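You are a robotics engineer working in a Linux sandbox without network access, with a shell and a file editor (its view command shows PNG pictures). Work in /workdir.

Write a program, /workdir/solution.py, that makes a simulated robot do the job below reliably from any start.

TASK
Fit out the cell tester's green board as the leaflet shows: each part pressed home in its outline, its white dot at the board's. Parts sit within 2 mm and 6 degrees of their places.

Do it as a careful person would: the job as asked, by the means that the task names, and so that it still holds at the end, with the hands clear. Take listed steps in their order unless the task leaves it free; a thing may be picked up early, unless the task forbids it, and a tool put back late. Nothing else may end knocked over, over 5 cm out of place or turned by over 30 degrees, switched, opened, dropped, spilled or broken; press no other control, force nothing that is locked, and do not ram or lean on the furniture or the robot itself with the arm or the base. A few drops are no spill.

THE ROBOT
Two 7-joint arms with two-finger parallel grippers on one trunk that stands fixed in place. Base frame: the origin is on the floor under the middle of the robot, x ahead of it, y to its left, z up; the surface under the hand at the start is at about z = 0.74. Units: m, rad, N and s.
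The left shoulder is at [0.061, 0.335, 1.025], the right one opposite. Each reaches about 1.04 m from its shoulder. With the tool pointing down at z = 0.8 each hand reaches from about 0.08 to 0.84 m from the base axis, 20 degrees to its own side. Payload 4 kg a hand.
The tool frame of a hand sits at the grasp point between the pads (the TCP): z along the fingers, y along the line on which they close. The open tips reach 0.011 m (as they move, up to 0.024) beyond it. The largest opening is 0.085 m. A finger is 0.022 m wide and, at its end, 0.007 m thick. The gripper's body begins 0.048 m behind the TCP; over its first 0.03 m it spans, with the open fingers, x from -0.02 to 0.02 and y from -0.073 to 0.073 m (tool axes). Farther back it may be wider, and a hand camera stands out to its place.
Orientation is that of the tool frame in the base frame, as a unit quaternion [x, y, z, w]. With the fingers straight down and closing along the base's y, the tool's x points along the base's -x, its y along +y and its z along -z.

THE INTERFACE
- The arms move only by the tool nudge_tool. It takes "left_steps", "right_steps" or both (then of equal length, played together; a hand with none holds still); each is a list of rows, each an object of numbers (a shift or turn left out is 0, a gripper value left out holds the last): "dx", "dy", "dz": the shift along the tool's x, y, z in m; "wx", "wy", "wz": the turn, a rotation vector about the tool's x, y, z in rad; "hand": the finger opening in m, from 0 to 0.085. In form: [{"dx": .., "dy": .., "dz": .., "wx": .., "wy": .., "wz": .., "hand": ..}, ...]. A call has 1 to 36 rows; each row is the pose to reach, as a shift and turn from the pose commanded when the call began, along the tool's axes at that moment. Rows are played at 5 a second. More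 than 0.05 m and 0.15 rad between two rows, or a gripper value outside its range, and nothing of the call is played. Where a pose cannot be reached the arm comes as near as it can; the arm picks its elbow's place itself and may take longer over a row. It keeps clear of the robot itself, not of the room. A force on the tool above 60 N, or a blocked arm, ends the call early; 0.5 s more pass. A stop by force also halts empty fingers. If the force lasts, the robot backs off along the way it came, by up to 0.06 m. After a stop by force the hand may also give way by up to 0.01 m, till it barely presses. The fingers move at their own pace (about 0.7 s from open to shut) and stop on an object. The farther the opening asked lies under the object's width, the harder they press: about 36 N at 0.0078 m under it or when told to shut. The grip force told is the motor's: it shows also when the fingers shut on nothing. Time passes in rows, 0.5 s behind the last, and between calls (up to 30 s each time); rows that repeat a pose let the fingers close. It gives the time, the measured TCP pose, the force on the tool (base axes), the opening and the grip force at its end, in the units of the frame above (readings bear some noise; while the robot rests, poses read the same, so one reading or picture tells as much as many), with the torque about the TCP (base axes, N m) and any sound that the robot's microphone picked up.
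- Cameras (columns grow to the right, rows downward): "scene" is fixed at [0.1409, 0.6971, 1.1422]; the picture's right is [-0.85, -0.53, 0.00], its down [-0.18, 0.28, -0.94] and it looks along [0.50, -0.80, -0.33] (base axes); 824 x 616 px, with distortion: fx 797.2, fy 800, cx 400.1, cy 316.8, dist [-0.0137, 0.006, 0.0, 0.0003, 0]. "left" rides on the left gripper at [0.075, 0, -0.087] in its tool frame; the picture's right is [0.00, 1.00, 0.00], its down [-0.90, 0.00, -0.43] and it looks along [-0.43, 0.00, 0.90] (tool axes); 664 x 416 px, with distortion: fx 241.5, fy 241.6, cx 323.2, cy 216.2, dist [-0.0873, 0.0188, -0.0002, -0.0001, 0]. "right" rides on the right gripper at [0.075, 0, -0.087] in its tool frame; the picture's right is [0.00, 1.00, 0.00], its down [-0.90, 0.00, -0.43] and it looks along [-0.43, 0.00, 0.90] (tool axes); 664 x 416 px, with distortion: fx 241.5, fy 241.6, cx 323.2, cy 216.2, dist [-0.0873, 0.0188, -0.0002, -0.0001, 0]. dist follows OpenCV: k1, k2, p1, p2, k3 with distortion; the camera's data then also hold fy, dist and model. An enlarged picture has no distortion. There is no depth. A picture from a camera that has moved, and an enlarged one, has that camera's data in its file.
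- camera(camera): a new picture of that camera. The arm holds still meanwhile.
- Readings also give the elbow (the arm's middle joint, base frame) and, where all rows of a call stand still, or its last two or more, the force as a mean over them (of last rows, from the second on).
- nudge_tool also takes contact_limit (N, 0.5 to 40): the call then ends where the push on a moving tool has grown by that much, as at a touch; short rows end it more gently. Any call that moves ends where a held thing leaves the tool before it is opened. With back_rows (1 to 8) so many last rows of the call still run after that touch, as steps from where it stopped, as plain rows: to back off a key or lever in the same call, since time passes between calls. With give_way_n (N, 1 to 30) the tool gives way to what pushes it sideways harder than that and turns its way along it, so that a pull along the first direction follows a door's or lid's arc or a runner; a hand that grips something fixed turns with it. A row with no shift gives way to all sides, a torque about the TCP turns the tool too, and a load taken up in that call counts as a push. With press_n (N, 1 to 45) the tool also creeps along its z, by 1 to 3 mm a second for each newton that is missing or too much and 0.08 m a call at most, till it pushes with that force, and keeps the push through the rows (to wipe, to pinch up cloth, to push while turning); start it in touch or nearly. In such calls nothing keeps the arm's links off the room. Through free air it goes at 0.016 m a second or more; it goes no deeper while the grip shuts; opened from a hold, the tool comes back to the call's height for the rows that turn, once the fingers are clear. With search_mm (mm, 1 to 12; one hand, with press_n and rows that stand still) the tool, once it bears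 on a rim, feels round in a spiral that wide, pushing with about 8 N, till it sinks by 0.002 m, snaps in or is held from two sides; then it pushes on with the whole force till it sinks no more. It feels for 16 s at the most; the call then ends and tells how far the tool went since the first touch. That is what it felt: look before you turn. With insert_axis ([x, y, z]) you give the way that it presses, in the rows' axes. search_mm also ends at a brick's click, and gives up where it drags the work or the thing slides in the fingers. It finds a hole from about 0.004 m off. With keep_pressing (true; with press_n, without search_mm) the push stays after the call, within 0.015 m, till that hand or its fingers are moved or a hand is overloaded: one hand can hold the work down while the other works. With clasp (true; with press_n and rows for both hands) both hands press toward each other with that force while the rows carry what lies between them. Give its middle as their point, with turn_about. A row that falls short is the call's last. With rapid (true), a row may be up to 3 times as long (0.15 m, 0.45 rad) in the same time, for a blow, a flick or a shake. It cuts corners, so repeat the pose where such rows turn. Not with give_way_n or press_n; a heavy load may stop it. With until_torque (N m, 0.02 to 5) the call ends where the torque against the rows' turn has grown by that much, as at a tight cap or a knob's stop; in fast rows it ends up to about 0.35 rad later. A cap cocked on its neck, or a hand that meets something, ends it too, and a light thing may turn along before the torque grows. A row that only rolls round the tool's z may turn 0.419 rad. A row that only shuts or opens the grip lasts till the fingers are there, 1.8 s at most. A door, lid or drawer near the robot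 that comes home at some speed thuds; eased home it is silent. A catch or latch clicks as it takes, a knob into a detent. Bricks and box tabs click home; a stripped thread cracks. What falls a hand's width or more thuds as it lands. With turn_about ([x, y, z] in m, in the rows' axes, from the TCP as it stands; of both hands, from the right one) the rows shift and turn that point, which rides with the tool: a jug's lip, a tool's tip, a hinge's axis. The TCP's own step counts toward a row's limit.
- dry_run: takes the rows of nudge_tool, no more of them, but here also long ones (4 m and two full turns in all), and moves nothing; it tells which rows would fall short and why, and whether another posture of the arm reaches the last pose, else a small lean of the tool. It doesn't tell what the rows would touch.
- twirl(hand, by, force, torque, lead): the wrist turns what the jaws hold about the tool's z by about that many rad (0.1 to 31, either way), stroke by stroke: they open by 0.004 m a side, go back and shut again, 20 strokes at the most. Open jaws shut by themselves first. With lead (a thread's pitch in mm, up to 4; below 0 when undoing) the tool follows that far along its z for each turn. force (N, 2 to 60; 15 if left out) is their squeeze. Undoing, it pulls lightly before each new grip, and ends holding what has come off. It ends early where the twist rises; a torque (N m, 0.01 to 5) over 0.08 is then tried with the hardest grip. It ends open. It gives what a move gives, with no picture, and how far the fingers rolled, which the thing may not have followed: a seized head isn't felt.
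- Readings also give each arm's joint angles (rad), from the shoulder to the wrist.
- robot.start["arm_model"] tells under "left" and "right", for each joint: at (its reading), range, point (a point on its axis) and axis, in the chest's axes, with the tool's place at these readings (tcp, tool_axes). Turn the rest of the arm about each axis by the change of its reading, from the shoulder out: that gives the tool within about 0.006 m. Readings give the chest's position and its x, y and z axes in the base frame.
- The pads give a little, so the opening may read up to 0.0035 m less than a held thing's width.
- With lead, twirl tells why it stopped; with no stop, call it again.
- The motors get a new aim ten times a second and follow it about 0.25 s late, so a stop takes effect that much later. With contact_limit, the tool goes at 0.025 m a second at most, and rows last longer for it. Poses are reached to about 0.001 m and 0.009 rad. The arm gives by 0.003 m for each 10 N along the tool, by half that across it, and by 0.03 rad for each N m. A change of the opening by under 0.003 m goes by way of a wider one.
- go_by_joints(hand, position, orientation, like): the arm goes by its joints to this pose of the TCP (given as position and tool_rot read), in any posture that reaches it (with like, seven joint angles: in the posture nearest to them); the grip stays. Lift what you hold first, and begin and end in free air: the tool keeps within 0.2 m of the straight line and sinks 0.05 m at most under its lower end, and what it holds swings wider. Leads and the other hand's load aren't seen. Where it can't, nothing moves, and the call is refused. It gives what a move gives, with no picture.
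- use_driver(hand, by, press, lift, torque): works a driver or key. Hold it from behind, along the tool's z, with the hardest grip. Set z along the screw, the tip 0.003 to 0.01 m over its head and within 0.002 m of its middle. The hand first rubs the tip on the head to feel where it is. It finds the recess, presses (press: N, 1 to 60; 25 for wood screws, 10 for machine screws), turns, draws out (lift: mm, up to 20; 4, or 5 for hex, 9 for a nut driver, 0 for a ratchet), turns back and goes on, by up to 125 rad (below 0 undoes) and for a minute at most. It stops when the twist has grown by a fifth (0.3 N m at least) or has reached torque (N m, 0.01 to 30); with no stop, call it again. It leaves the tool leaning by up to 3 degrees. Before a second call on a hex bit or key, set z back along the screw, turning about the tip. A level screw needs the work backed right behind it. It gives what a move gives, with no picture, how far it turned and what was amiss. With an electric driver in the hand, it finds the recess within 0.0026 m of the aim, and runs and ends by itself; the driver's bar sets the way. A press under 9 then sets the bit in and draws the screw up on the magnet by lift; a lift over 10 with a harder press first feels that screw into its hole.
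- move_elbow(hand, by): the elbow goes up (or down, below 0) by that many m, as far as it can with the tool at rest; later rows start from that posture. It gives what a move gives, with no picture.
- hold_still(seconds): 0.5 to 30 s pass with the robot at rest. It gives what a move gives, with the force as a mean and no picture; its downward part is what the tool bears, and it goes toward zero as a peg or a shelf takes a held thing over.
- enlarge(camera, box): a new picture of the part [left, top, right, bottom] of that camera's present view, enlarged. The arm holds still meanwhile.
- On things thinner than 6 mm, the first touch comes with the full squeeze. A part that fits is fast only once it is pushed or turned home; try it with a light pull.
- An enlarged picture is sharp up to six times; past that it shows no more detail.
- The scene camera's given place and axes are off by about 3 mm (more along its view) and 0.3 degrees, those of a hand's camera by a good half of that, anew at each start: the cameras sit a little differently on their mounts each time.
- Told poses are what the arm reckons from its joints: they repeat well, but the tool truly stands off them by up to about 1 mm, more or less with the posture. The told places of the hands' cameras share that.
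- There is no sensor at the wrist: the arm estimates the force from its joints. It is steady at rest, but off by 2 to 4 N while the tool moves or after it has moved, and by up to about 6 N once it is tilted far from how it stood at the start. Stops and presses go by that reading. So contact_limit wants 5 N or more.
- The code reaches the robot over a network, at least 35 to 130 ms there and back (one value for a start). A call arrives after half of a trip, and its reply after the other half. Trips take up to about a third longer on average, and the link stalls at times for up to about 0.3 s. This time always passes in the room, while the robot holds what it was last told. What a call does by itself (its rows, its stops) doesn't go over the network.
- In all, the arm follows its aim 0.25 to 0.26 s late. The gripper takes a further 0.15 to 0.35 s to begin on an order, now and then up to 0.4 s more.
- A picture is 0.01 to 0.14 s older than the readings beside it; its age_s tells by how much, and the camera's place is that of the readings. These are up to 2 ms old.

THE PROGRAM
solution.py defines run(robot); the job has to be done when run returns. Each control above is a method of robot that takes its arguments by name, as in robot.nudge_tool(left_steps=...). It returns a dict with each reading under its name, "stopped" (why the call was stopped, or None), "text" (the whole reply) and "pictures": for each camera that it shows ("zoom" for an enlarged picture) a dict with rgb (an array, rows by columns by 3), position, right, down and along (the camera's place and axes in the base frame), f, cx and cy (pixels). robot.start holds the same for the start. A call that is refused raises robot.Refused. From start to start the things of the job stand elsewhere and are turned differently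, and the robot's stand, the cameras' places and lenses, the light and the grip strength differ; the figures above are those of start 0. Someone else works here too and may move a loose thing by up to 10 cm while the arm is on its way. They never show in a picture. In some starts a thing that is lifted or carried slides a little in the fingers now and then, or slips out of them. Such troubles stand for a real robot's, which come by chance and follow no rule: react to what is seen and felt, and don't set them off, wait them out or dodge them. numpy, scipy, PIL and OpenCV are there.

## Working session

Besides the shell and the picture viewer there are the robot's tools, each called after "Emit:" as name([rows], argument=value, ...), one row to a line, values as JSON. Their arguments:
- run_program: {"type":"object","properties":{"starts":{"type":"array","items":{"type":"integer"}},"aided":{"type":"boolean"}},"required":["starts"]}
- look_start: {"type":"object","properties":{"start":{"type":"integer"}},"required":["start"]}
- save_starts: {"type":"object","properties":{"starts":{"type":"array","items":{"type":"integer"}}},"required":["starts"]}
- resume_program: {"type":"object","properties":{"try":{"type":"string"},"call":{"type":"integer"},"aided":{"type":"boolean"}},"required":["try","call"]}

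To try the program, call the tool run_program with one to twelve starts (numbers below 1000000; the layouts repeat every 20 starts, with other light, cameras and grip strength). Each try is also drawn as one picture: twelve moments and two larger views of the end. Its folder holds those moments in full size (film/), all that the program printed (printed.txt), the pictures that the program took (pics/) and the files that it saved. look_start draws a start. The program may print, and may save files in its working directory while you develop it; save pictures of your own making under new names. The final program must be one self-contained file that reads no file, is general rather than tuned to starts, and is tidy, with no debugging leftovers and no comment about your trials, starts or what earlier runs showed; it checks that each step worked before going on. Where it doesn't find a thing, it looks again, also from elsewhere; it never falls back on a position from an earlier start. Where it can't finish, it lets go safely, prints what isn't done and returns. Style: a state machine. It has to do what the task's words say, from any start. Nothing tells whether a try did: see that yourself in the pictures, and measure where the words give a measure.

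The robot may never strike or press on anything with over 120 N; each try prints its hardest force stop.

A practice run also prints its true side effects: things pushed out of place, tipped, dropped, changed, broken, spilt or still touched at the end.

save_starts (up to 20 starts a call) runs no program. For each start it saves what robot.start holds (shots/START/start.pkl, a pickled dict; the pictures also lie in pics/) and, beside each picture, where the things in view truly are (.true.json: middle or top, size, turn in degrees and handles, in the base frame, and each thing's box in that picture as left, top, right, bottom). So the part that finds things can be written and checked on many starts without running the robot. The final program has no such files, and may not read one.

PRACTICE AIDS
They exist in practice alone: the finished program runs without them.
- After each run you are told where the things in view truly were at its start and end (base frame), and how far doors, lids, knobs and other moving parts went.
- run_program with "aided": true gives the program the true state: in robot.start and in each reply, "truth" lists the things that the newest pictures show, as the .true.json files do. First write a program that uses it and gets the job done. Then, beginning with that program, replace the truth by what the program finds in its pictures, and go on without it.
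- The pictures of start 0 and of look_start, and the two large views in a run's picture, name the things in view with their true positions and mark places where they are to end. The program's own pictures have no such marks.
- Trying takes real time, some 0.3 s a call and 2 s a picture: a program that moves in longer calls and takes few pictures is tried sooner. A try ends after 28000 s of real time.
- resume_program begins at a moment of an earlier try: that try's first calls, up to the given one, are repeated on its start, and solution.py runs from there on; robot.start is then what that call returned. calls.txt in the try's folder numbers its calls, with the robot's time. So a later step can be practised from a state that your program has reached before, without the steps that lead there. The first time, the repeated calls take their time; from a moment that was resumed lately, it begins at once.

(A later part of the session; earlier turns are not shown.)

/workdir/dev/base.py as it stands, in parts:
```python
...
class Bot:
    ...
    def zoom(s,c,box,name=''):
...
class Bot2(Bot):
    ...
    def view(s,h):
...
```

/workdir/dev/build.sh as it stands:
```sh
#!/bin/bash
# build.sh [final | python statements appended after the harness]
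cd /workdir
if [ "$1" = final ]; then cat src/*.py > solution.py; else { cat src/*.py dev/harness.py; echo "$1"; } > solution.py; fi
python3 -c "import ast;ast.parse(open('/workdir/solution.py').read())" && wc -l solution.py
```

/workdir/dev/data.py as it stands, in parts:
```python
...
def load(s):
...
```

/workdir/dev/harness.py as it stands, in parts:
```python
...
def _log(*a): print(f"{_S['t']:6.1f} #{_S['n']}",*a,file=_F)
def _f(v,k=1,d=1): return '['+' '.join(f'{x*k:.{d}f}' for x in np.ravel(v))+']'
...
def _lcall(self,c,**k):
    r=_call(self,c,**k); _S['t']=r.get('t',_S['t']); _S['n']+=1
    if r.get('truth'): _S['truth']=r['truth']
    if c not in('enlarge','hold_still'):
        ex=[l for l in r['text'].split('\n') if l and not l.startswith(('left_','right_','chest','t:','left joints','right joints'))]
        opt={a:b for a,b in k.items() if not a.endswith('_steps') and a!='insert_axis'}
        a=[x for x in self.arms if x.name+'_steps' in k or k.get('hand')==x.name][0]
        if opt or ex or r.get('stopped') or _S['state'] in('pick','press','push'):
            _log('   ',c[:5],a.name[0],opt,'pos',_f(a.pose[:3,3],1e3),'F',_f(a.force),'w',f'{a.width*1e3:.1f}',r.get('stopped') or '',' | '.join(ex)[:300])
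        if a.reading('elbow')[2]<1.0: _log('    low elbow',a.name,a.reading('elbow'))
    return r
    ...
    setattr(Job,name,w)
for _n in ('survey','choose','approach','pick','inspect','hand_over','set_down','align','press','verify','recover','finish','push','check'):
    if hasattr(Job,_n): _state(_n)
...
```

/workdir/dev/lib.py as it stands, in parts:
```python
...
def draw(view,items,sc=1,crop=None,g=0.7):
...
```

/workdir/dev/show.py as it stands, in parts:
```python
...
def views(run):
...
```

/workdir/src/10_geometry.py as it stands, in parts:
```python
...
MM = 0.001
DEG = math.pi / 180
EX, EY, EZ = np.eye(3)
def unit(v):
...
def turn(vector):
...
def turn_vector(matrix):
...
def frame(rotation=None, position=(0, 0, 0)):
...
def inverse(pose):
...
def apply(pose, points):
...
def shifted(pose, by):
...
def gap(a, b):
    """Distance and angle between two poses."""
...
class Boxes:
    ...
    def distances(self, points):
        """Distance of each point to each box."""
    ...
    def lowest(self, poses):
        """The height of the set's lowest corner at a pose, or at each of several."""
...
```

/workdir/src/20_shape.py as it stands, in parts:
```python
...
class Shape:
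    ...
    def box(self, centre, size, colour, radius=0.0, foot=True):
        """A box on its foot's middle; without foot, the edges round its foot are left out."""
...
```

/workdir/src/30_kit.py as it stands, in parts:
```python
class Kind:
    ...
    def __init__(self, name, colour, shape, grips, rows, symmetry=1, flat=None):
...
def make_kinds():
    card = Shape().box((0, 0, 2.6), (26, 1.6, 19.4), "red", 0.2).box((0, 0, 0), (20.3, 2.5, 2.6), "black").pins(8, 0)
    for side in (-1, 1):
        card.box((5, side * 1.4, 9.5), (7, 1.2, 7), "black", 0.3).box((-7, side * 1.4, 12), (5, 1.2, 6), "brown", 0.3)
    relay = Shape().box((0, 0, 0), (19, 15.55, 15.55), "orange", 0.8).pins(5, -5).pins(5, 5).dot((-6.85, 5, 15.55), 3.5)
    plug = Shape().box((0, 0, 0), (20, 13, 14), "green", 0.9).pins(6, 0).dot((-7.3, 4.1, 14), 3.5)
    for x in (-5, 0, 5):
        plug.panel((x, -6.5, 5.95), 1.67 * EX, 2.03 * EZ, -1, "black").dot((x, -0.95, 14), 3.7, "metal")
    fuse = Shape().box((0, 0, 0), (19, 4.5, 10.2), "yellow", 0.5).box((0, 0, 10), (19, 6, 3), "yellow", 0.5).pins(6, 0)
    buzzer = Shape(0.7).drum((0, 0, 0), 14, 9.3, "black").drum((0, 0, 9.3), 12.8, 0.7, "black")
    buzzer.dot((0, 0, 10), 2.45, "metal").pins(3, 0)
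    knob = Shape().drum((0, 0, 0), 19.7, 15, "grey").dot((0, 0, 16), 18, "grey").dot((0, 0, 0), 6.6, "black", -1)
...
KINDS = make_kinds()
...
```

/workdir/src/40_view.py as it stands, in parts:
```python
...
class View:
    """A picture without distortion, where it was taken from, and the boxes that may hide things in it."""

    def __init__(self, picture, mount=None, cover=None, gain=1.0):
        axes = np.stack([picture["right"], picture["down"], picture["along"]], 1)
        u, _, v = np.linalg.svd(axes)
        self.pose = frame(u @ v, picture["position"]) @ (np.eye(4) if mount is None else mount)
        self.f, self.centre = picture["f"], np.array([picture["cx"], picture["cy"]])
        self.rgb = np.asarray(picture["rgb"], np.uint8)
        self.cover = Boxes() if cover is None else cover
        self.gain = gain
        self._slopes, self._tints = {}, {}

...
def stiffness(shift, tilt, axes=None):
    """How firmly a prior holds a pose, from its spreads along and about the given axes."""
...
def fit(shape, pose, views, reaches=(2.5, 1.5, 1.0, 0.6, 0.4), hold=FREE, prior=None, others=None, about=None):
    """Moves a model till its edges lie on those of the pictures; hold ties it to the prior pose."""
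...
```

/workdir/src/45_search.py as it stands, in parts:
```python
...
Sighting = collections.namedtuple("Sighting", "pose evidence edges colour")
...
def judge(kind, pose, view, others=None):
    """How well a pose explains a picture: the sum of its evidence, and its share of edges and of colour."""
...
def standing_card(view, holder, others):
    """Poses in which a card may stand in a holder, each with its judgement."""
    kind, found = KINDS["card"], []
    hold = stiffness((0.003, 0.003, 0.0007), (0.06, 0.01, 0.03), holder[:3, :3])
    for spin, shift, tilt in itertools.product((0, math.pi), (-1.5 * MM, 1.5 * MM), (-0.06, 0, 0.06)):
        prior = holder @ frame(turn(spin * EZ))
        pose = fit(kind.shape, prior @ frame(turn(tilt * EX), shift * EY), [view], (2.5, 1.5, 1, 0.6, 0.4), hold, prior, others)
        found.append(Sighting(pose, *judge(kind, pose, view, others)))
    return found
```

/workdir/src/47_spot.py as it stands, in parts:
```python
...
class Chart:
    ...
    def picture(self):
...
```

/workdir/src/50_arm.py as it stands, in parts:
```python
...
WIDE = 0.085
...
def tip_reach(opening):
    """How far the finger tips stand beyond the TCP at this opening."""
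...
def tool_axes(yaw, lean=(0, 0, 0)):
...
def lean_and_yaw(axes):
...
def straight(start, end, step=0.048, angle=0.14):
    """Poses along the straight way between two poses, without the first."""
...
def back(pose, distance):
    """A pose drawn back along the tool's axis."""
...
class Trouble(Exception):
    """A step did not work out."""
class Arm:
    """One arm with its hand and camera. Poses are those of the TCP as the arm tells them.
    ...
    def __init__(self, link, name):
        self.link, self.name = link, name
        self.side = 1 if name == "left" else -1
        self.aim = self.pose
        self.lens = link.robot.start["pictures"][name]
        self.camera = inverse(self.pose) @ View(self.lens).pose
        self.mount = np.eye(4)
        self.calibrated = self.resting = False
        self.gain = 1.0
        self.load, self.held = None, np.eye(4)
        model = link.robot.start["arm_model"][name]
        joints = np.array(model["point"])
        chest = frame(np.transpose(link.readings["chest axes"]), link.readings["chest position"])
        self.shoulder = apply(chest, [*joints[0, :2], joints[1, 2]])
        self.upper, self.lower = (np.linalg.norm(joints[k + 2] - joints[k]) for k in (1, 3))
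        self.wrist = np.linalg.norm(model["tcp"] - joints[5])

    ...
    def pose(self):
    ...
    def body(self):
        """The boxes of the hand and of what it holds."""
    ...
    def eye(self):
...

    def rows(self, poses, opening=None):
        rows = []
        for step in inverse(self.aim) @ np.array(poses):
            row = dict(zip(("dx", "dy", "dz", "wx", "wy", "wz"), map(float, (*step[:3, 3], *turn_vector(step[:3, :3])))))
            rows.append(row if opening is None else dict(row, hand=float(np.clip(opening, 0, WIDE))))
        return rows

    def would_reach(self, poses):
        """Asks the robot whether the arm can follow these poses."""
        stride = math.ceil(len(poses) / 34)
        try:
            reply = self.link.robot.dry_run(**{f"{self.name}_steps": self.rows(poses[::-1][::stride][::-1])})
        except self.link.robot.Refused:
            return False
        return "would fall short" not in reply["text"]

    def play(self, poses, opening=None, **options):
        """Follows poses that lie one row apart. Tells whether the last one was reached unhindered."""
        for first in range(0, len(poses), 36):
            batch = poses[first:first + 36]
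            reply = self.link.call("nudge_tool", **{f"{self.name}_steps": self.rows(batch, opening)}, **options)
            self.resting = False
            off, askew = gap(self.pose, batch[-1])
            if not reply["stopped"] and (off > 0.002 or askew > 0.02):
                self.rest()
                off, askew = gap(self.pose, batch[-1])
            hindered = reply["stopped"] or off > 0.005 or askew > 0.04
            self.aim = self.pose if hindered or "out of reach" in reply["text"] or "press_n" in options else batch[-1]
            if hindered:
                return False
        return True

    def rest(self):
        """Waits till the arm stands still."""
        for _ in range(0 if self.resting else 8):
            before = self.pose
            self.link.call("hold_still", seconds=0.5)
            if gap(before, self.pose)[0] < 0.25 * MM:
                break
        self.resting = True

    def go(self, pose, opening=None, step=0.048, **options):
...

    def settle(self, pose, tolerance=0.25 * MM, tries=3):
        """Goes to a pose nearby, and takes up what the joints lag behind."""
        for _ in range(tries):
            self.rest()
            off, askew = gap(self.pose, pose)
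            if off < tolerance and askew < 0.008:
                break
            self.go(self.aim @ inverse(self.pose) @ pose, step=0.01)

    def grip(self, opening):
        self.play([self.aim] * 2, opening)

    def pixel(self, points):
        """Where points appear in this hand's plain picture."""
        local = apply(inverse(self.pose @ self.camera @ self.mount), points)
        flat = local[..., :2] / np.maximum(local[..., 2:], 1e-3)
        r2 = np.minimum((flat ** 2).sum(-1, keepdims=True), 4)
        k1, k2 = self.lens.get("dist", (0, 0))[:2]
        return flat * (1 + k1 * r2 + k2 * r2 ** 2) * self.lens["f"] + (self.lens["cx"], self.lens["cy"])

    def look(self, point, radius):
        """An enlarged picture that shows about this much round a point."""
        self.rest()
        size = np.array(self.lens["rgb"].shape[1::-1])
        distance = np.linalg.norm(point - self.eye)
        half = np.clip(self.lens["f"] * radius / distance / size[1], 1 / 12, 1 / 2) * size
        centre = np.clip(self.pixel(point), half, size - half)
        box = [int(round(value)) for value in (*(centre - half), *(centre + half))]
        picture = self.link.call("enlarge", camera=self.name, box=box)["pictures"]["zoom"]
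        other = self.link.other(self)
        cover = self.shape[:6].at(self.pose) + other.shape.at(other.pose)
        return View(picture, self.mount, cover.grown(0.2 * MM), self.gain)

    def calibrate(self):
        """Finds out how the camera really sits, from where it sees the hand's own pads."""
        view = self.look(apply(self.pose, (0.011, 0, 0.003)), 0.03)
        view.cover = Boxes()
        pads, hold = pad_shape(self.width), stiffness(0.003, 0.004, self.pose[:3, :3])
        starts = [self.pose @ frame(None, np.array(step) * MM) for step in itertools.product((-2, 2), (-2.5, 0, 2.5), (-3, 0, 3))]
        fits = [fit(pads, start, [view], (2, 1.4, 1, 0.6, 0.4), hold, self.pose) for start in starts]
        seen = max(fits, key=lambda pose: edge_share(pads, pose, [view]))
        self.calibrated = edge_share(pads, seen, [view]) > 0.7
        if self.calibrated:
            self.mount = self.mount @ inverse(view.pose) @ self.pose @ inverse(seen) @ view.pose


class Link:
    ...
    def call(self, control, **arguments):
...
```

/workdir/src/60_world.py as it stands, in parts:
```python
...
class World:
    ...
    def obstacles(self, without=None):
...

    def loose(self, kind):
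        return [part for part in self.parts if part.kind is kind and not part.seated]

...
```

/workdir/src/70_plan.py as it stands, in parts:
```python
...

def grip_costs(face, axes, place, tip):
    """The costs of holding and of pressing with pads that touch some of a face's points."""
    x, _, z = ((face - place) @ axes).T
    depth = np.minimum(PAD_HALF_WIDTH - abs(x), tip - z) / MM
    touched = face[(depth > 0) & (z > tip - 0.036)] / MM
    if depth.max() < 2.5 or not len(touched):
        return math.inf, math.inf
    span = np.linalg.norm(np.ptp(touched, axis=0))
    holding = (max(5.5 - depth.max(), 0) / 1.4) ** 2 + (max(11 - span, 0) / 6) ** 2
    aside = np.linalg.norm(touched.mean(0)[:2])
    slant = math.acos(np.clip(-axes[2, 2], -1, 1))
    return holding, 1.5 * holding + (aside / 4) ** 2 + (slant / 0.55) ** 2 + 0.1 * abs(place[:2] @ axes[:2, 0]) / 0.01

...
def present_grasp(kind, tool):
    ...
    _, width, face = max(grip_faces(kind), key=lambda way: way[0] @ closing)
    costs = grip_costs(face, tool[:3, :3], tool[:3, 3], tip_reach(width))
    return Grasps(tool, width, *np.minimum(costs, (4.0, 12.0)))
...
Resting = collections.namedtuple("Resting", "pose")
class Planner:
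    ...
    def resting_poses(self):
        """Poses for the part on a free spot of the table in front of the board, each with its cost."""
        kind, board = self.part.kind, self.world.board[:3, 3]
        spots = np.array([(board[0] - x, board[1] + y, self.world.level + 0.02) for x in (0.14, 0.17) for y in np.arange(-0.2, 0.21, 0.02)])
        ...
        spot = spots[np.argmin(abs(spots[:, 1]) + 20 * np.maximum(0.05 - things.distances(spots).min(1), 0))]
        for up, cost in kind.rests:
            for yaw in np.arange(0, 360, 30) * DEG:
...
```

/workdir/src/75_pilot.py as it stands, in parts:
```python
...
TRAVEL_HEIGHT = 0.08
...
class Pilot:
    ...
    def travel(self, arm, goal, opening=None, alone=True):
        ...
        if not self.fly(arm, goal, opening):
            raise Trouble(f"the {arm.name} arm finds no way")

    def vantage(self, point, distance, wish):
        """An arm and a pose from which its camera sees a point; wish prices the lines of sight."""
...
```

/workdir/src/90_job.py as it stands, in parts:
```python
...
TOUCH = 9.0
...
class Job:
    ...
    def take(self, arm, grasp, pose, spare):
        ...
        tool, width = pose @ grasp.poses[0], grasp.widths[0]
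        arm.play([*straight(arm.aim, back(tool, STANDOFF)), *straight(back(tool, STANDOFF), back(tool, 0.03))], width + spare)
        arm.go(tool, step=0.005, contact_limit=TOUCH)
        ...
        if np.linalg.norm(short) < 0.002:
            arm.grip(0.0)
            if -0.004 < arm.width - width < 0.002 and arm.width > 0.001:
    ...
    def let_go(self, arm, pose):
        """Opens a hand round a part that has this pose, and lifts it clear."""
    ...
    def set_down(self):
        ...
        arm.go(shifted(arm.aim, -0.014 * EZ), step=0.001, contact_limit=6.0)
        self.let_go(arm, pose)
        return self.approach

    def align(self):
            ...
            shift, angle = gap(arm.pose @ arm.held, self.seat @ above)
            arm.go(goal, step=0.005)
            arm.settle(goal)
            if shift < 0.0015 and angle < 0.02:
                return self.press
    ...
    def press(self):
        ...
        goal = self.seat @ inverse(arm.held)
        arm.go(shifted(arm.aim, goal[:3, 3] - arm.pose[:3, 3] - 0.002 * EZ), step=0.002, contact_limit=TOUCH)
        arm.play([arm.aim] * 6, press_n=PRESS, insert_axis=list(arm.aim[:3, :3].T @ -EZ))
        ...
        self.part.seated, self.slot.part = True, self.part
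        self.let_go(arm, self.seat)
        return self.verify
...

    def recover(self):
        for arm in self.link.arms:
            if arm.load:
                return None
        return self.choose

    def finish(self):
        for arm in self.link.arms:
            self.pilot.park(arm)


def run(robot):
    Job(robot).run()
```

```bash
cd /workdir && python3 dev/show.py 012_start9 53,54,57,63,66,69 && cat > /tmp/a.py <<'E'
import sys; sys.path.insert(0,'/workdir/dev')
from show import *
V=views('012_start9')
for n in list(range(35,50)): print(n,V[n].e['state'],V[n].e['arm'],(inverse(V[n].e['tool'])@V[n].pose)[:3,3]*1e3, V[n].pose[:3,3]*1e3)
E
python3 /tmp/a.py
```

```text
35 approach right [ 74.11   0.4  -85.93] [ 704.28 -371.76  891.29]
36 inspect right [ 74.04   0.54 -86.14] [ 699.02 -376.82  887.98]
37 align right [ 73.67  -1.14 -85.92] [492.52  28.65 871.7 ]
38 align right [ 73.67  -1.14 -85.92] [492.52  28.65 871.7 ]
39 align right [ 73.55  -1.41 -85.73] [493.81  28.34 868.19]
40 align right [ 73.55  -1.31 -85.73] [493.81  28.44 868.19]
41 verify right [ 73.81  -0.82 -85.75] [493.9   29.24 894.47]
42 verify right [ 73.81  -0.82 -85.75] [493.9   29.24 894.47]
43 approach left [ 72.26   1.92 -88.01] [438.72 -59.99 904.57]
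44 inspect left [ 72.11   1.61 -88.25] [438.22 -66.19 907.95]
45 align left [ 74.02   2.97 -88.06] [667.51 -37.44 892.77]
46 align left [ 74.02   2.97 -88.06] [667.51 -37.44 892.77]
47 align left [ 73.93   2.97 -88.04] [677.8  -38.14 883.74]
48 align left [ 73.93   2.97 -88.04] [677.8  -38.14 883.74]
49 align left [ 73.71   3.37 -87.95] [663.51 -38.65 890.56]
```

View /workdir/v/s.png

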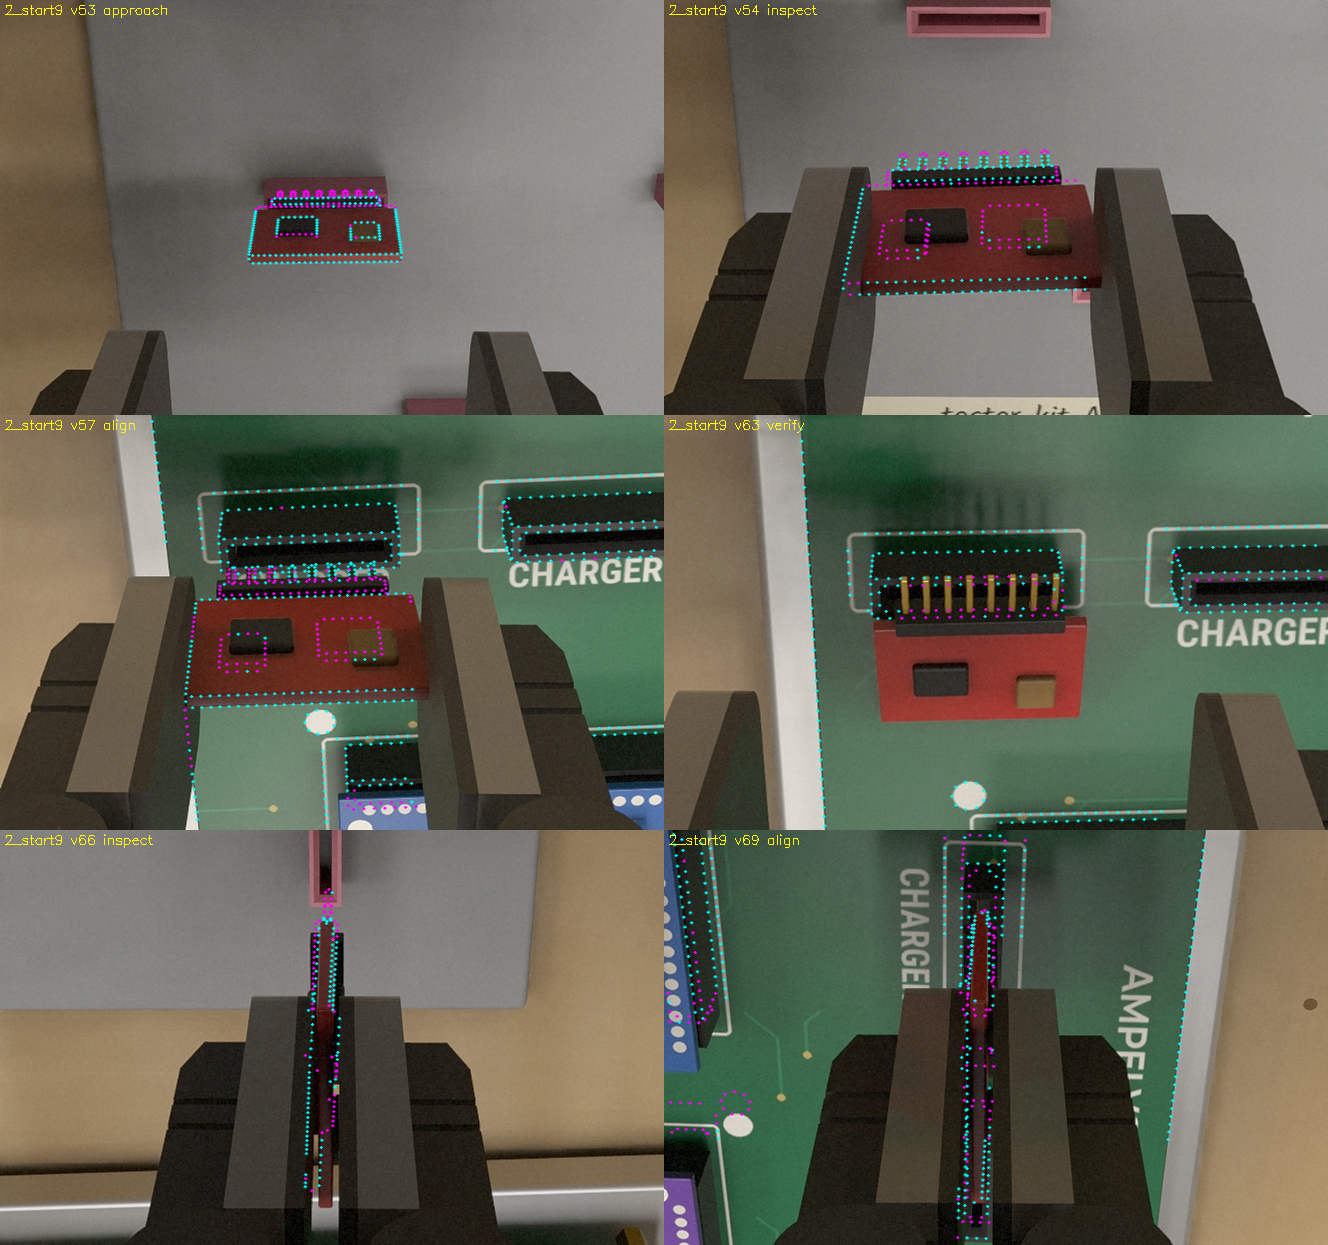

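```bash
cd /workdir && cat > /tmp/a.py <<'E'
import sys; sys.path.insert(0,'/workdir/dev')
from show import *
import json
for run in ('012_start9','012_start0'):
  V=views(run); J=[json.load(open(f)) for f in sorted(glob.glob(f'/workdir/runs/{run}/pics/*zoom.json'),key=lambda f:int(f.split('/')[-1].split('_')[0]))]
  print(len(V),len(J))
  for arm in ('left','right'):
    A=[];b=[];rot=[]
    for v,j in zip(V,J):
        if v.e['arm']!=arm: continue
        T=v.e['tool']; C=frame(np.stack([j['right'],j['down'],j['along']],1),j['position'])
        A.append(np.hstack([T[:3,:3],np.eye(3)])); b.append(C[:3,3]-T[:3,3]); rot.append((T[:3,:3],C[:3,:3]))
    A=np.vstack(A); b=np.concatenate(b)
    x=np.linalg.lstsq(A,b,rcond=None)[0]; print(arm,'tool',x[:3]*1e3,'world',x[3:]*1e3,'res',(A@x-b).reshape(-1,3).std(0)*1e3)
    x=np.linalg.lstsq(A[:,:3],b,rcond=None)[0]; print('   tool only',x*1e3,'res',(A[:,:3]@x-b).reshape(-1,3).std(0)*1e3)
    R0=rot[0][0].T@rot[0][1]
    e=np.array([turn_vector(t.T@c@R0.T) for t,c in rot])/DEG; print('   rot std deg',e.std(0),abs(e).max(0))
E
python3 /tmp/a.py; cat runs/012_start9/pics/000_left.json
```

```text
75 75
left tool [ 75.07   0.05 -87.37] world [ 0.17 -1.6   0.06] res [0.16 0.2  0.16]
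   tool only [ 75.21   0.91 -87.39] res [0.61 0.48 0.15]
   rot std deg [0.05 0.05 0.04] [0.14 0.14 0.11]
right tool [ 75.09  -0.03 -87.32] world [ 0.25 -0.8  -0.02] res [0.13 0.16 0.15]
   tool only [ 74.61   0.12 -87.31] res [0.28 0.32 0.2 ]
   rot std deg [0.06 0.04 0.05] [0.19 0.1  0.13]
73 73
left tool [ 75.1   -0.02 -87.53] world [-0.61 -0.95 -0.13] res [0.16 0.18 0.15]
   tool only [ 74.96   0.82 -87.58] res [0.36 0.48 0.15]
   rot std deg [0.03 0.03 0.05] [0.06 0.09 0.13]
right tool [ 74.98   0.02 -87.62] world [-0.2  -0.4  -0.28] res [0.16 0.18 0.18]
   tool only [ 74.78   0.1  -87.35] res [0.22 0.21 0.19]
   rot std deg [0.07 0.06 0.04] [0.17 0.26 0.15]
{"position": [0.3827, 0.2923, 1.1352], "right": [0.0003, 1.0, 0.0005], "down": [0.9025, -0.0005, 0.4306], "along": [0.4306, 0.0003, -0.9025], "f": 241.5, "cx": 323.2, "cy": 216.2, "fy": 241.6, "dist": [-0.0873, 0.0188, -0.0002, -0.0001, 0], "model": "radial", "age_s": 0.05}
```

```bash
cd /workdir && sed -n '/APPROACH display/,/APPROACH card/p' runs/012_start1/log.txt | grep -v "dry-run\|would fall"| cut -c1-160 | head -24; sed -n '/APPROACH card3/,/INSPECT/p' runs/012_start0/log.txt | grep -v "dry-run\|would fall"| cut -c1-160 | head -30; grep -h "release\|heard\|press_n" runs/012_start[01]/log.txt | cut -c1-150; grep -h "sight display" runs/012_start1/log.txt | head -3
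```

```text
 340.3 #256 APPROACH display2
 340.3 #256     plan r Seating 0.3 x0@[0 0 -3] 0.1s
 352.2 #263     v50 sight display ev 804 e 0.79 c 1.00 at [523.4 -200.6 751.8] tilt 0 2.2s
 352.2 #263 PICK display2
 355.4 #264     nudge r {} pos [521.2 -201.7 798.5] F [-0.1 -0.2 -1.4] w 56.0  
 359.3 #267     nudge r {'contact_limit': 9.0} pos [521.4 -202.3 768.2] F [0.0 1.1 -0.8] w 56.0  
 362.4 #270     nudge r {} pos [521.9 -202.3 819.1] F [-0.1 -0.4 -1.5] w 56.0  
 364.5 #272 !!! Trouble the display was not gripped
 364.5 #272 RECOVER display2
 364.5 #272 APPROACH display2
 364.5 #272     plan r Seating -0.5 x0@[0 0 -3] 0.1s
 366.4 #275     v51 sight display ev 825 e 0.78 c 1.00 at [523.4 -200.4 751.8] tilt 0 1.5s
 366.4 #275 PICK display2
 369.1 #276     nudge r {} pos [521.5 -201.5 798.8] F [1.0 -0.6 -0.7] w 56.0  
 373.2 #279     nudge r {'contact_limit': 9.0} pos [521.2 -202.1 767.8] F [-0.1 -0.3 -0.3] w 56.0  
 376.4 #282     nudge r {} pos [521.1 -202.4 818.6] F [0.4 0.6 -1.3] w 56.0  
 378.6 #284 !!! Trouble the display was not gripped
 378.6 #284 RECOVER display2
 378.6 #284 APPROACH display2
 378.6 #284     plan r Seating -0.5 x0@[0 0 -3] 0.1s
 380.6 #287     v52 sight display ev 825 e 0.78 c 1.00 at [523.1 -200.5 752.0] tilt 0 1.2s
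 380.6 #287 PICK display2
 382.8 #288     nudge r {} pos [521.1 -201.7 798.3] F [-0.1 0.3 0.0] w 56.0  
 386.7 #291     nudge r {'contact_limit': 9.0} pos [520.9 -202.1 768.2] F [0.5 -1.1 -2.0] w 56.0  
 353.1 #277 APPROACH card3
 353.1 #277     plan l Seating 0.5 x15@[0 6 10] 0.3s
 365.4 #284     v54 sight card ev 134 e 0.72 c 0.90 at [664.1 249.1 761.7] tilt 2 0.3s
 365.4 #284 PICK card3
 366.7 #285     nudge l {} pos [653.3 248.7 815.8] F [-2.7 0.0 0.1] w 40.4  
 368.5 #286     nudge l {'contact_limit': 9.0} pos [661.9 247.3 786.3] F [-0.9 0.6 0.0] w 40.4  
 371.6 #289     nudge l {} pos [647.3 248.7 834.3] F [-0.3 0.2 -1.0] w 40.4  
 371.6 #289 !!! Trouble the card was not gripped
 371.6 #289 RECOVER card3
 371.6 #289 APPROACH card3
 371.6 #289     plan l Seating -0.1 x15@[0 8 14] 0.3s
 374.9 #293     v55 sight card ev 122 e 0.78 c 0.88 at [664.1 249.3 761.9] tilt 2 0.2s
 374.9 #293 PICK card3
 376.2 #294     nudge l {} pos [655.4 248.8 819.6] F [-0.3 -0.2 0.9] w 40.4  
 378.2 #295     nudge l {'contact_limit': 9.0} pos [664.1 248.3 790.3] F [0.2 0.2 -0.7] w 40.4  
 379.5 #296     nudge l {} pos [664.0 248.4 790.5] F [0.3 -0.1 0.3] w 26.8  
 380.7 #297     nudge l {} pos [664.0 247.7 802.6] F [-0.1 1.1 0.3] w 26.8  
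 383.0 #299     nudge l {} pos [664.0 248.1 843.1] F [-1.1 0.6 0.2] w 26.8  
 383.0 #299 INSPECT card3
 192.4 #136     nudge r {'press_n': 22.0} pos [689.2 -7.5 789.8] F [-5.8 -4.6 21.3] w 52.0  heard: snap
 193.4 #137     release at [-0.3 0.1 -0.9][0.2 0.2 -0.2] F [-5.8 -4.6 21.3]
 250.7 #188     nudge r {'press_n': 22.0} pos [694.8 -69.8 790.2] F [-7.1 -5.9 20.8] w 30.0  heard: snap
 252.8 #190     release at [0.1 0.1 -1.9][0.3 -0.1 0.2] F [-7.1 -5.6 20.6]
 285.5 #213     release at [-0.2 0.2 -0.5][-0.1 -0.3 0.2] F [0.8 -0.4 0.9]
 342.6 #266     nudge r {'press_n': 22.0} pos [695.8 -135.8 790.1] F [-6.3 -3.0 21.1] w 42.0  heard: snap
 345.8 #269     release at [-0.1 0.1 -1.6][0.0 0.2 -0.0] F [-6.8 -1.3 19.6]
 420.0 #335     nudge l {'press_n': 22.0} pos [748.2 21.2 803.5] F [-7.5 2.5 19.9] w 26.4  heard: snap
 421.1 #336     release at [0.3 2.1 -5.7][0.3 -0.2 -0.1] F [-7.2 2.9 20.3]
 183.0 #125     release at [0.0 -0.5 2.0][-0.1 -0.0 -0.3] F [0.5 -1.1 1.9]
 227.3 #165     nudge l {'press_n': 22.0} pos [643.9 91.8 784.0] F [-7.4 1.6 19.6] w 51.7  heard: snap
 228.3 #166     release at [0.3 0.5 -2.4][0.7 -0.5 -0.0] F [-7.5 1.6 19.6]
 266.4 #193     release at [-0.1 -0.1 1.8][-0.1 0.0 0.3] F [-0.4 -0.8 0.0]
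 331.1 #246     nudge l {'press_n': 22.0} pos [644.5 30.1 788.1] F [-8.0 4.8 20.1] w 30.1  heard: snap
 333.2 #248     release at [0.2 0.4 -3.1][0.1 -0.2 0.0] F [-7.7 4.3 19.7]
  89.8 #58     v18 sight display ev 726 e 0.85 c 0.89 at [522.9 -200.5 752.7] tilt 2 2.3s
 352.2 #263     v50 sight display ev 804 e 0.79 c 1.00 at [523.4 -200.6 751.8] tilt 0 2.2s
 366.4 #275     v51 sight display ev 825 e 0.78 c 1.00 at [523.4 -200.4 751.8] tilt 0 1.5s
```

```bash
cd /workdir && python3 - <<'E'
p='src/30_kit.py'; s=open(p).read()
s=s.replace("card.box((5, side * 1.4, 9.5), (7, 1.2, 7), \"black\", 0.3).box((-7, side * 1.4, 12), (5, 1.2, 6), \"brown\", 0.3)",
 "card.box((-5 * side, 1.4 * side, 9.5), (7, 1.2, 7), \"black\", 0.3).box((7 * side, 1.4 * side, 12), (5, 1.2, 6), \"brown\", 0.3)")
open(p,'w').write(s)

p='src/40_view.py'; s=open(p).read()
s=s.replace('''    def __init__(self, picture, mount=None, cover=None, gain=1.0):
        axes = np.stack([picture["right"], picture["down"], picture["along"]], 1)
        u, _, v = np.linalg.svd(axes)
        self.pose = frame(u @ v, picture["position"]) @ (np.eye(4) if mount is None else mount)
''','''    def __init__(self, picture, pose=None, cover=None, gain=1.0):
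        u, _, v = np.linalg.svd(np.stack([picture["right"], picture["down"], picture["along"]], 1))
        self.pose = frame(u @ v, picture["position"]) if pose is None else pose
''')
open(p,'w').write(s)

p='src/50_arm.py'; s=open(p).read()
s=s.replace("        self.mount = np.eye(4)\n","")
s=s.replace("inverse(self.pose @ self.camera @ self.mount)","inverse(self.pose @ self.camera)")
s=s.replace("return View(picture, self.mount, cover","return View(picture, self.pose @ self.camera, cover")
s=s.replace("            self.mount = self.mount @ inverse(view.pose) @ self.pose @ inverse(seen) @ view.pose\n","            self.camera = inverse(seen) @ view.pose\n")
a=s.index("    def rows("); b=s.index("    def would_reach")
s=s[:a]+'''    def rows(self, poses, opening=None):
        rows, before = [], np.zeros(3)
        for step in inverse(self.aim) @ np.array(poses):
            spin = turn_vector(step[:3, :3])
            before = min((spin + 2 * math.pi * k * unit(spin) for k in (0, -1, 1)), key=lambda way: np.linalg.norm(way - before))
            row = dict(zip(("dx", "dy", "dz", "wx", "wy", "wz"), map(float, (*step[:3, 3], *before))))
            rows.append(row if opening is None else dict(row, hand=float(np.clip(opening, 0, WIDE))))
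        return rows

'''+s[b:]
a=s.index("    def play("); b=s.index("    def rest(")
s=s[:a]+'''    def play(self, poses, opening=None, **options):
        """Follows poses that lie one row apart. Tells whether the last one was reached unhindered."""
        while poses:
            count = len(list(itertools.takewhile(lambda pose: gap(self.aim, pose)[1] < 2.9, poses[:36])))
            batch, poses = poses[:count], poses[count:]
            reply = self.link.call("nudge_tool", **{f"{self.name}_steps": self.rows(batch, opening)}, **options)
            self.resting, self.aim = False, batch[-1]
            if reply["stopped"] or "out of reach" in reply["text"] or "press_n" in options:
                self.rest()
                self.aim = self.pose
                off, askew = gap(self.aim, batch[-1])
                if reply["stopped"] or off > 0.006 or askew > 0.05:
                    return False
        return True

'''+s[b:]
a=s.index("    def settle("); b=s.index("    def grip(")
s=s[:a]+'''    def settle(self, pose, tolerance=0.4 * MM, **options):
        """Goes to a pose nearby, and takes up what the joints lag behind. Tells whether nothing hindered it."""
        for _ in range(4):
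            self.rest()
            self.aim = self.pose
            off, askew = gap(self.aim, pose)
            if off < tolerance and askew < 15 * tolerance:
                break
            if not self.go(pose, step=0.01, **options):
                return False
        return True

'''+s[b:]
s=s.replace("if gap(before, self.pose)[0] < 0.25 * MM:","if gap(before, self.pose)[0] < 0.3 * MM:")
open(p,'w').write(s)

p='src/75_pilot.py'; s=open(p).read()
s=s.replace('''            raise Trouble(f"the {arm.name} arm finds no way")
''','''            raise Trouble(f"the {arm.name} arm finds no way")
        arm.settle(goal, 0.002)
''')
open(p,'w').write(s)

p='src/70_plan.py'; s=open(p).read()
s=s.replace("def grip_costs(face, axes, place, tip):","def grip_costs(face, width, axes, place):")
s=s.replace('''    x, _, z = ((face - place) @ axes).T
''','''    x, _, z = ((face - place) @ axes).T
    tip = tip_reach(width)
''')
s=s.replace('''    return holding, 1.5 * holding + (aside / 4) ** 2 +''','''    hidden = 3.5 * (width < 0.008)
    return holding, 1.5 * holding + hidden + (aside / 4) ** 2 +''')
s=s.replace("grip_costs(face, axes, place, tip)","grip_costs(face, width, axes, place)")
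s=s.replace("grip_costs(face, tool[:3, :3], tool[:3, 3], tip_reach(width))","grip_costs(face, width, tool[:3, :3], tool[:3, 3])")
open(p,'w').write(s)

p='src/90_job.py'; s=open(p).read()
a=s.index("        arm.play([*straight(arm.aim, back(tool"); b=s.index("            arm.grip(0.0)")
s=s[:a]+'''        arm.go(back(tool, 0.03), width + spare)
        arm.settle(back(tool, 0.03), 0.7 * MM)
        if arm.go(tool, step=0.005, contact_limit=TOUCH):
            arm.settle(tool, 0.7 * MM, contact_limit=TOUCH)
        short = (inverse(arm.pose) @ tool)[:3, 3]
        if np.linalg.norm(short) < 0.002:
'''+s[b:]
s=s.replace('''            arm.go(goal, step=0.005)
            arm.settle(goal)
            if shift < 0.0015 and angle < 0.02:''','''            arm.settle(goal)
            if shift < 0.002 and angle < 0.02:''')
s=s.replace("self.let_go(arm, self.seat)","self.let_go(arm, self.plan.way.seat)")
s=s.replace("arm.go(shifted(arm.aim, goal[:3, 3] - arm.pose[:3, 3] - 0.002 * EZ), step=0.002, contact_limit=TOUCH)","arm.go(shifted(arm.aim, (goal[2, 3] - arm.pose[2, 3] - 0.002) * EZ), step=0.002, contact_limit=TOUCH)")
open(p,'w').write(s)

p='dev/harness.py'; s=open(p).read()
s=s.replace("r.get('stopped') or '',' | '.join(ex)[:300])","('TOUCH' if 'as much as was asked' in r['stopped'] else r['stopped']) if r.get('stopped') else '',' | '.join(l for l in ex if not l.startswith('stopped'))[:300])")
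s=s.replace(" or _S['state'] in('pick','press','push')"," or _S['state'] in('press','push')")
s+='''
_st=Arm.settle
def _s(self,pose,tolerance=0.4*MM,**o):
    n=_S['n']; e0=(self.pose[:3,3]-pose[:3,3]); r=_st(self,pose,tolerance,**o)
    if tolerance<0.001: _log('    settle',_f(e0,1e3),'->',_f(self.pose[:3,3]-pose[:3,3],1e3),f'{gap(self.pose,pose)[1]/DEG:.1f}deg',_S['n']-n,'calls')
    return r
Arm.settle=_s
'''
open(p,'w').write(s)
p='dev/data.py'; s=open(p).read()
open(p,'w').write(s)
E
cat > /tmp/a.py <<'E'
import sys; sys.path.insert(0,'/workdir/dev')
from show import *
from data import load
k=KINDS['card']; ims=[]
V=views('012_start9')
for n in (54,57):
    v=V[n]; P=[p for kk,p in v.e['items'] if kk=='card'][0]
    F=max((fit(k.shape,shifted(P,np.array(s)*MM),[v],(2,1.4,1,.6,.4),stiffness(0.003,0.1)) for s in itertools.product((-2,0,2),(-2,0,2),(0,))),key=lambda F:judge(k,F,v)[0]); print(judge(k,F,v)); ims.append(draw(v,[(k.shape,F)],1,(330,200)))
for s in (0,3,5):
  for e in load(s):
    if e['what']=='part' and e['part']['name']=='charger card' and len(ims)<8:
        v=e['view']; c=np.array(e['part']['centre']); H=frame(turn(EZ*e['part']['yaw']*DEG),c-(0,0,0.008))
        b=max(standing_card(v,H,None),key=lambda s:s.evidence); print(s,b[1:],(inverse(b.pose)@np.append(v.eye,1))[:3]); ims.append(draw(v,[(k.shape,b.pose)],1.5,(330,200)))
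cv2.imwrite('/workdir/v/s.png',np.vstack([np.hstack(ims[:4]),np.hstack(ims[4:8])])[...,::-1])
E
python3 /tmp/a.py
```

```text
(np.float64(215.58477882323615), np.float64(0.6532077200281531), np.float64(0.9735635010723863))
(np.float64(155.26650759796917), np.float64(0.6876363137421762), np.float64(0.7253970544865129))
0 (np.float64(98.96242351906324), np.float64(0.6281461149803833), np.float64(0.7756267111800919)) [0.06 0.06 0.28]
0 (np.float64(90.40360270221858), np.float64(0.8023730679699969), np.float64(0.9969690993289468)) [0.08 0.   0.28]
0 (np.float64(5.642621396551238), np.float64(0.355996581987261), np.float64(0.5809194029789804)) [ 0.03 -0.16  0.3 ]
0 (np.float64(78.22076478130123), np.float64(0.7095530492987727), np.float64(0.7531410387909708)) [ 0.05 -0.02  0.28]
3 (np.float64(55.57067070707056), np.float64(0.715543895516644), np.float64(0.7567605942274056)) [-0.04 -0.    0.28]
3 (np.float64(109.97391542180407), np.float64(0.6099650231910789), np.float64(0.8629887342384195)) [-0.1  -0.06  0.28]
```

View /workdir/v/s.png

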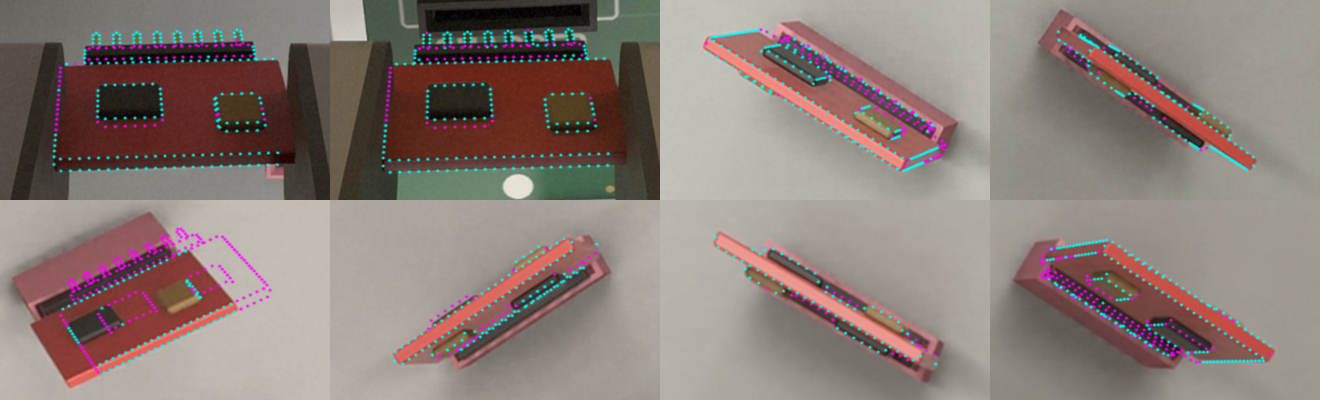

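```bash
cd /workdir && python3 - <<'E'
p='src/45_search.py'; s=open(p).read()
a=s.index("    for spin, shift, tilt in itertools.product((0, math.pi), (-1.5"); b=s.index("        found.append(Sighting(pose, *judge(kind, pose, view, others)))")
s=s[:a]+'''    for x, y, tilt in itertools.product((-3, 0, 3), (-1.5, 1.5), (-0.06, 0, 0.06)):
        start = holder @ frame(turn(tilt * EX), (x * MM, y * MM, 0))
        pose = fit(kind.shape, start, [view], (2.5, 1.5, 1, 0.6, 0.4), hold, holder, others)
'''+s[b:]
open(p,'w').write(s)
p='src/90_job.py'; s=open(p).read()
a=s.index("    def recover("); b=s.index("    def finish(")
s=s[:a]+'''    def recover(self):
        """Lifts the hands clear, and sees what has become of the part."""
        for arm in self.link.arms:
            arm.rest()
            arm.aim = arm.pose
            if arm.load and arm.width < 0.002:
                arm.load.pose, arm.load = arm.pose @ arm.held, None
            arm.go(shifted(arm.aim, max(self.world.level + TRAVEL_HEIGHT - arm.body.lowest(arm.aim), 0) * EZ), step=0.02)
        holder = next((arm for arm in self.link.arms if arm.load), None)
        if holder is None:
            return self.choose
        self.plan = self.plan._replace(arm=holder)
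        return self.inspect if self.slot.troubles % 2 and self.slot.troubles < self.MOST_TROUBLES else self.put_aside

    def put_aside(self):
        """Lays the part on the table as it hangs in the hand."""
        arm, kind = self.arm, self.part.kind
        tool = arm.aim if arm.aim[2, 2] < -0.8 else frame(tool_axes(lean_and_yaw(arm.aim[:3, :3])[1]))
        pose = tool @ arm.held
        pose = shifted(pose, self.world.free_spot() - apply(pose, kind.middle))
        self.plan = self.plan._replace(way=Resting(shifted(pose, (self.world.level - arm.body.lowest(pose @ inverse(arm.held))) * EZ)))
        return self.set_down

'''+s[b:]
s=s.replace('''        self.let_go(arm, pose)
        return self.approach''','''        self.let_go(arm, pose)
        return self.choose''')
open(p,'w').write(s)
p='src/70_plan.py'; s=open(p).read()
a=s.index("        kind, board = self.part.kind, self.world.board[:3, 3]"); b=s.index("        for up, cost in kind.rests")
s=s[:a]+"        kind, spot = self.part.kind, self.world.free_spot(self.part)\n"+s[b:]
open(p,'w').write(s)
p='src/60_world.py'; s=open(p).read()
s=s.replace('''    def loose(self''','''    def free_spot(self, without=None):
        """A place on the table in front of the board with room round it."""
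        x, y = self.board[:2, 3]
        spots = np.array([(x - ahead, y + aside, self.level + 0.02) for ahead in (0.14, 0.17) for aside in np.arange(-0.2, 0.21, 0.02)])
        room = self.obstacles(without)[1:].distances(spots).min(1)
        return spots[np.argmin(abs(spots[:, 1]) + 20 * np.maximum(0.05 - room, 0))]

    def loose(self''')
open(p,'w').write(s)
E
sed -i "s/'recover','finish'/'recover','put_aside','finish'/" dev/harness.py; dev/build.sh
```

```text
2209 solution.py
```

Emit:
run_program(starts=[9,0,1], aided=true)

```text
start 9: the program ran to its end; ended at 1230 s after 990 calls; force stops 0; side effects: none; picture: runs/013_start9/film.png
truly, at the start (base frame, m): processor module middle [0.703, 0.259, 0.747], turned -120.0 degrees; relay middle [0.468, 0.25, 0.757], turned 179.0 degrees; charger card middle [0.614, 0.224, 0.763], turned -92.0 degrees; charger card middle [0.561, 0.364, 0.763], turned -92.0 degrees; terminal plug middle [0.44, 0.307, 0.746], turned 115.0 degrees; fuse middle [0.465, 0.198, 0.748], turned -123.0 degrees; buzzer middle [0.641, 0.455, 0.748], turned 53.0 degrees; display module middle [0.424, -0.133, 0.746], turned -9.0 degrees; radio module middle [0.599, -0.368, 0.746], turned 85.0 degrees; relay middle [0.536, -0.339, 0.757], turned 91.0 degrees; charger card middle [0.56, -0.174, 0.763], turned -90.0 degrees; charger card middle [0.56, -0.248, 0.763], turned -90.0 degrees; terminal plug middle [0.694, -0.229, 0.746], turned 129.0 degrees; knurled knob middle [0.453, -0.007, 0.748], turned 39.0 degrees; second module board middle [0.56, -0.24, 0.747], turned -90.0 degrees; green main board middle [0.6, 0.03, 0.759], turned -90.0 degrees
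truly, at the end (base frame, m): processor module middle [0.594, 0.092, 0.77], turned -90.0 degrees; relay middle [0.644, -0.03, 0.775], turned -90.0 degrees; charger card middle [0.646, 0.082, 0.778], turned -90.0 degrees; charger card middle [0.646, 0.12, 0.778], turned -90.0 degrees; terminal plug middle [0.546, 0.118, 0.774], turned -90.0 degrees; fuse middle [0.546, 0.034, 0.773], turned 87.0 degrees; buzzer middle [0.546, -0.01, 0.772], turned -85.0 degrees; display module middle [0.594, -0.036, 0.769], turned -90.0 degrees; radio module middle [0.594, 0.03, 0.768], turned -90.0 degrees; relay middle [0.644, -0.064, 0.775], turned -90.0 degrees; charger card middle [0.646, 0.044, 0.778], turned 91.0 degrees; charger card middle [0.646, 0.006, 0.778], turned 90.0 degrees; terminal plug middle [0.546, 0.078, 0.774], turned -90.0 degrees; knurled knob middle [0.546, -0.054, 0.778], turned -159.0 degrees; first module board middle [0.558, 0.298, 0.747], turned -92.0 degrees; black lead middle [0.677, -0.532, 0.742]
Trouble: the display was not gripped
done 14 t 1230.2

start 0: the program ran to its end; ended at 8900 s after 7081 calls; force stops 0; side effects: none; picture: runs/013_start0/film.png
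truly, at the start (base frame, m): processor module middle [0.499, 0.014, 0.747], turned 107.0 degrees; relay middle [0.569, 0.118, 0.757], turned -147.0 degrees; charger card middle [0.718, 0.11, 0.763], turned -92.0 degrees; charger card middle [0.665, 0.25, 0.763], turned -92.0 degrees; terminal plug middle [0.543, -0.129, 0.746], turned -38.0 degrees; fuse middle [0.64, 0.345, 0.743], turned 25.0 degrees; buzzer middle [0.557, -0.018, 0.748], turned 26.0 degrees; display module middle [0.7, -0.326, 0.752], turned 108.0 degrees; radio module middle [0.578, -0.197, 0.746], turned 25.0 degrees; relay middle [0.738, -0.473, 0.748], turned -176.0 degrees; charger card middle [0.66, -0.274, 0.763], turned -90.0 degrees; charger card middle [0.66, -0.348, 0.763], turned -90.0 degrees; terminal plug middle [0.594, -0.388, 0.756], turned -129.0 degrees; knurled knob middle [0.635, -0.504, 0.748], turned 164.0 degrees; first module board middle [0.663, 0.184, 0.747], turned -92.0 degrees; second module board middle [0.66, -0.34, 0.747], turned -90.0 degrees
truly, at the end (base frame, m): processor module middle [0.694, -0.008, 0.77], turned -90.0 degrees; relay middle [0.744, -0.13, 0.775], turned -90.0 degrees; charger card middle [0.746, -0.018, 0.778], turned -89.0 degrees; charger card middle [0.746, 0.02, 0.778], turned -91.0 degrees; terminal plug middle [0.646, 0.018, 0.774], turned -90.0 degrees; fuse middle [0.646, -0.065, 0.773], turned -90.0 degrees; buzzer middle [0.646, -0.11, 0.772], turned 92.0 degrees; display module middle [0.694, -0.136, 0.769], turned -90.0 degrees; radio module middle [0.694, -0.07, 0.768], turned -90.0 degrees; relay middle [0.745, -0.163, 0.775], turned -91.0 degrees; charger card middle [0.523, -0.07, 0.742], turned -90.0 degrees;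 charger card middle [0.525, 0.03, 0.742], turned -90.0 degrees; terminal plug middle [0.646, -0.022, 0.774], turned -90.0 degrees; knurled knob middle [0.647, -0.154, 0.778], turned -142.0 degrees; second module board middle [0.66, -0.34, 0.747], turned -90.0 degrees
Trouble: the card sits badly in the hand
Trouble: the card sits badly in the hand
Trouble: the card sits badly in the hand
Trouble: the card sits badly in the hand
Trouble: there is no way to take the card
Trouble: there is no way to take the card
Trouble: there is no way to take the card
Trouble: there is no way to take the card
Trouble: there is no way to take the card
Trouble: there is no way to take the card
Trouble: there is no way to take the card
Trouble: there is no way to take the card
Trouble: the fuse sits badly in the hand
Trouble: the fuse does not come to rest over its socket
done 12 t 8899.7

start 1: the program ran to its end; ended at 1811 s after 1441 calls; force stops 0; side effects: none; picture: runs/013_start1/film.png
truly, at the start (base frame, m): processor module middle [0.496, 0.248, 0.749], turned -161.0 degrees; relay middle [0.791, 0.368, 0.751], turned -31.0 degrees; charger card middle [0.668, 0.228, 0.763], turned -90.0 degrees; charger card middle [0.61, 0.366, 0.763], turned -90.0 degrees; terminal plug middle [0.477, 0.363, 0.746], turned -34.0 degrees; fuse middle [0.493, 0.117, 0.743], turned 20.0 degrees; buzzer middle [0.538, 0.171, 0.747], turned 175.0 degrees; display module middle [0.523, -0.201, 0.752], turned 123.0 degrees; radio module middle [0.711, -0.249, 0.75], turned 168.0 degrees; relay middle [0.588, -0.113, 0.751], turned -2.0 degrees; charger card middle [0.61, -0.174, 0.763], turned -90.0 degrees; charger card middle [0.61, -0.248, 0.763], turned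 -90.0 degrees; terminal plug middle [0.617, -0.385, 0.746], turned 114.0 degrees; knurled knob middle [0.572, -0.349, 0.754], turned 33.0 degrees; second module board middle [0.61, -0.24, 0.747], turned -90.0 degrees; first module board middle [0.61, 0.3, 0.747], turned -90.0 degrees
truly, at the end (base frame, m): processor module middle [0.643, 0.092, 0.77], turned -90.0 degrees; relay middle [0.694, -0.029, 0.775], turned -90.0 degrees; charger card middle [0.695, 0.084, 0.779], turned -90.0 degrees; charger card middle [0.695, 0.121, 0.778], turned -91.0 degrees; terminal plug middle [0.595, 0.119, 0.774], turned -90.0 degrees; fuse middle [0.596, 0.035, 0.773], turned -89.0 degrees; buzzer middle [0.627, 0.0, 0.77], turned 112.0 degrees; display module middle [0.644, -0.035, 0.769], turned -90.0 degrees; radio module middle [0.644, 0.03, 0.768], turned -90.0 degrees; relay middle [0.694, -0.063, 0.775], turned -89.0 degrees; charger card middle [0.696, 0.045, 0.778], turned -91.0 degrees; charger card middle [0.696, 0.007, 0.778], turned 91.0 degrees; terminal plug middle [0.596, 0.078, 0.774], turned -90.0 degrees; knurled knob middle [0.596, -0.054, 0.778], turned -7.0 degrees; first module board middle [0.61, 0.3, 0.747], turned -90.0 degrees; black lead middle [0.727, -0.532, 0.742]
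Trouble: the plug does not come to rest over its socket
Trouble: the buzzer sits badly in the hand
Trouble: the buzzer sits badly in the hand
done 14 t 1810.5
```

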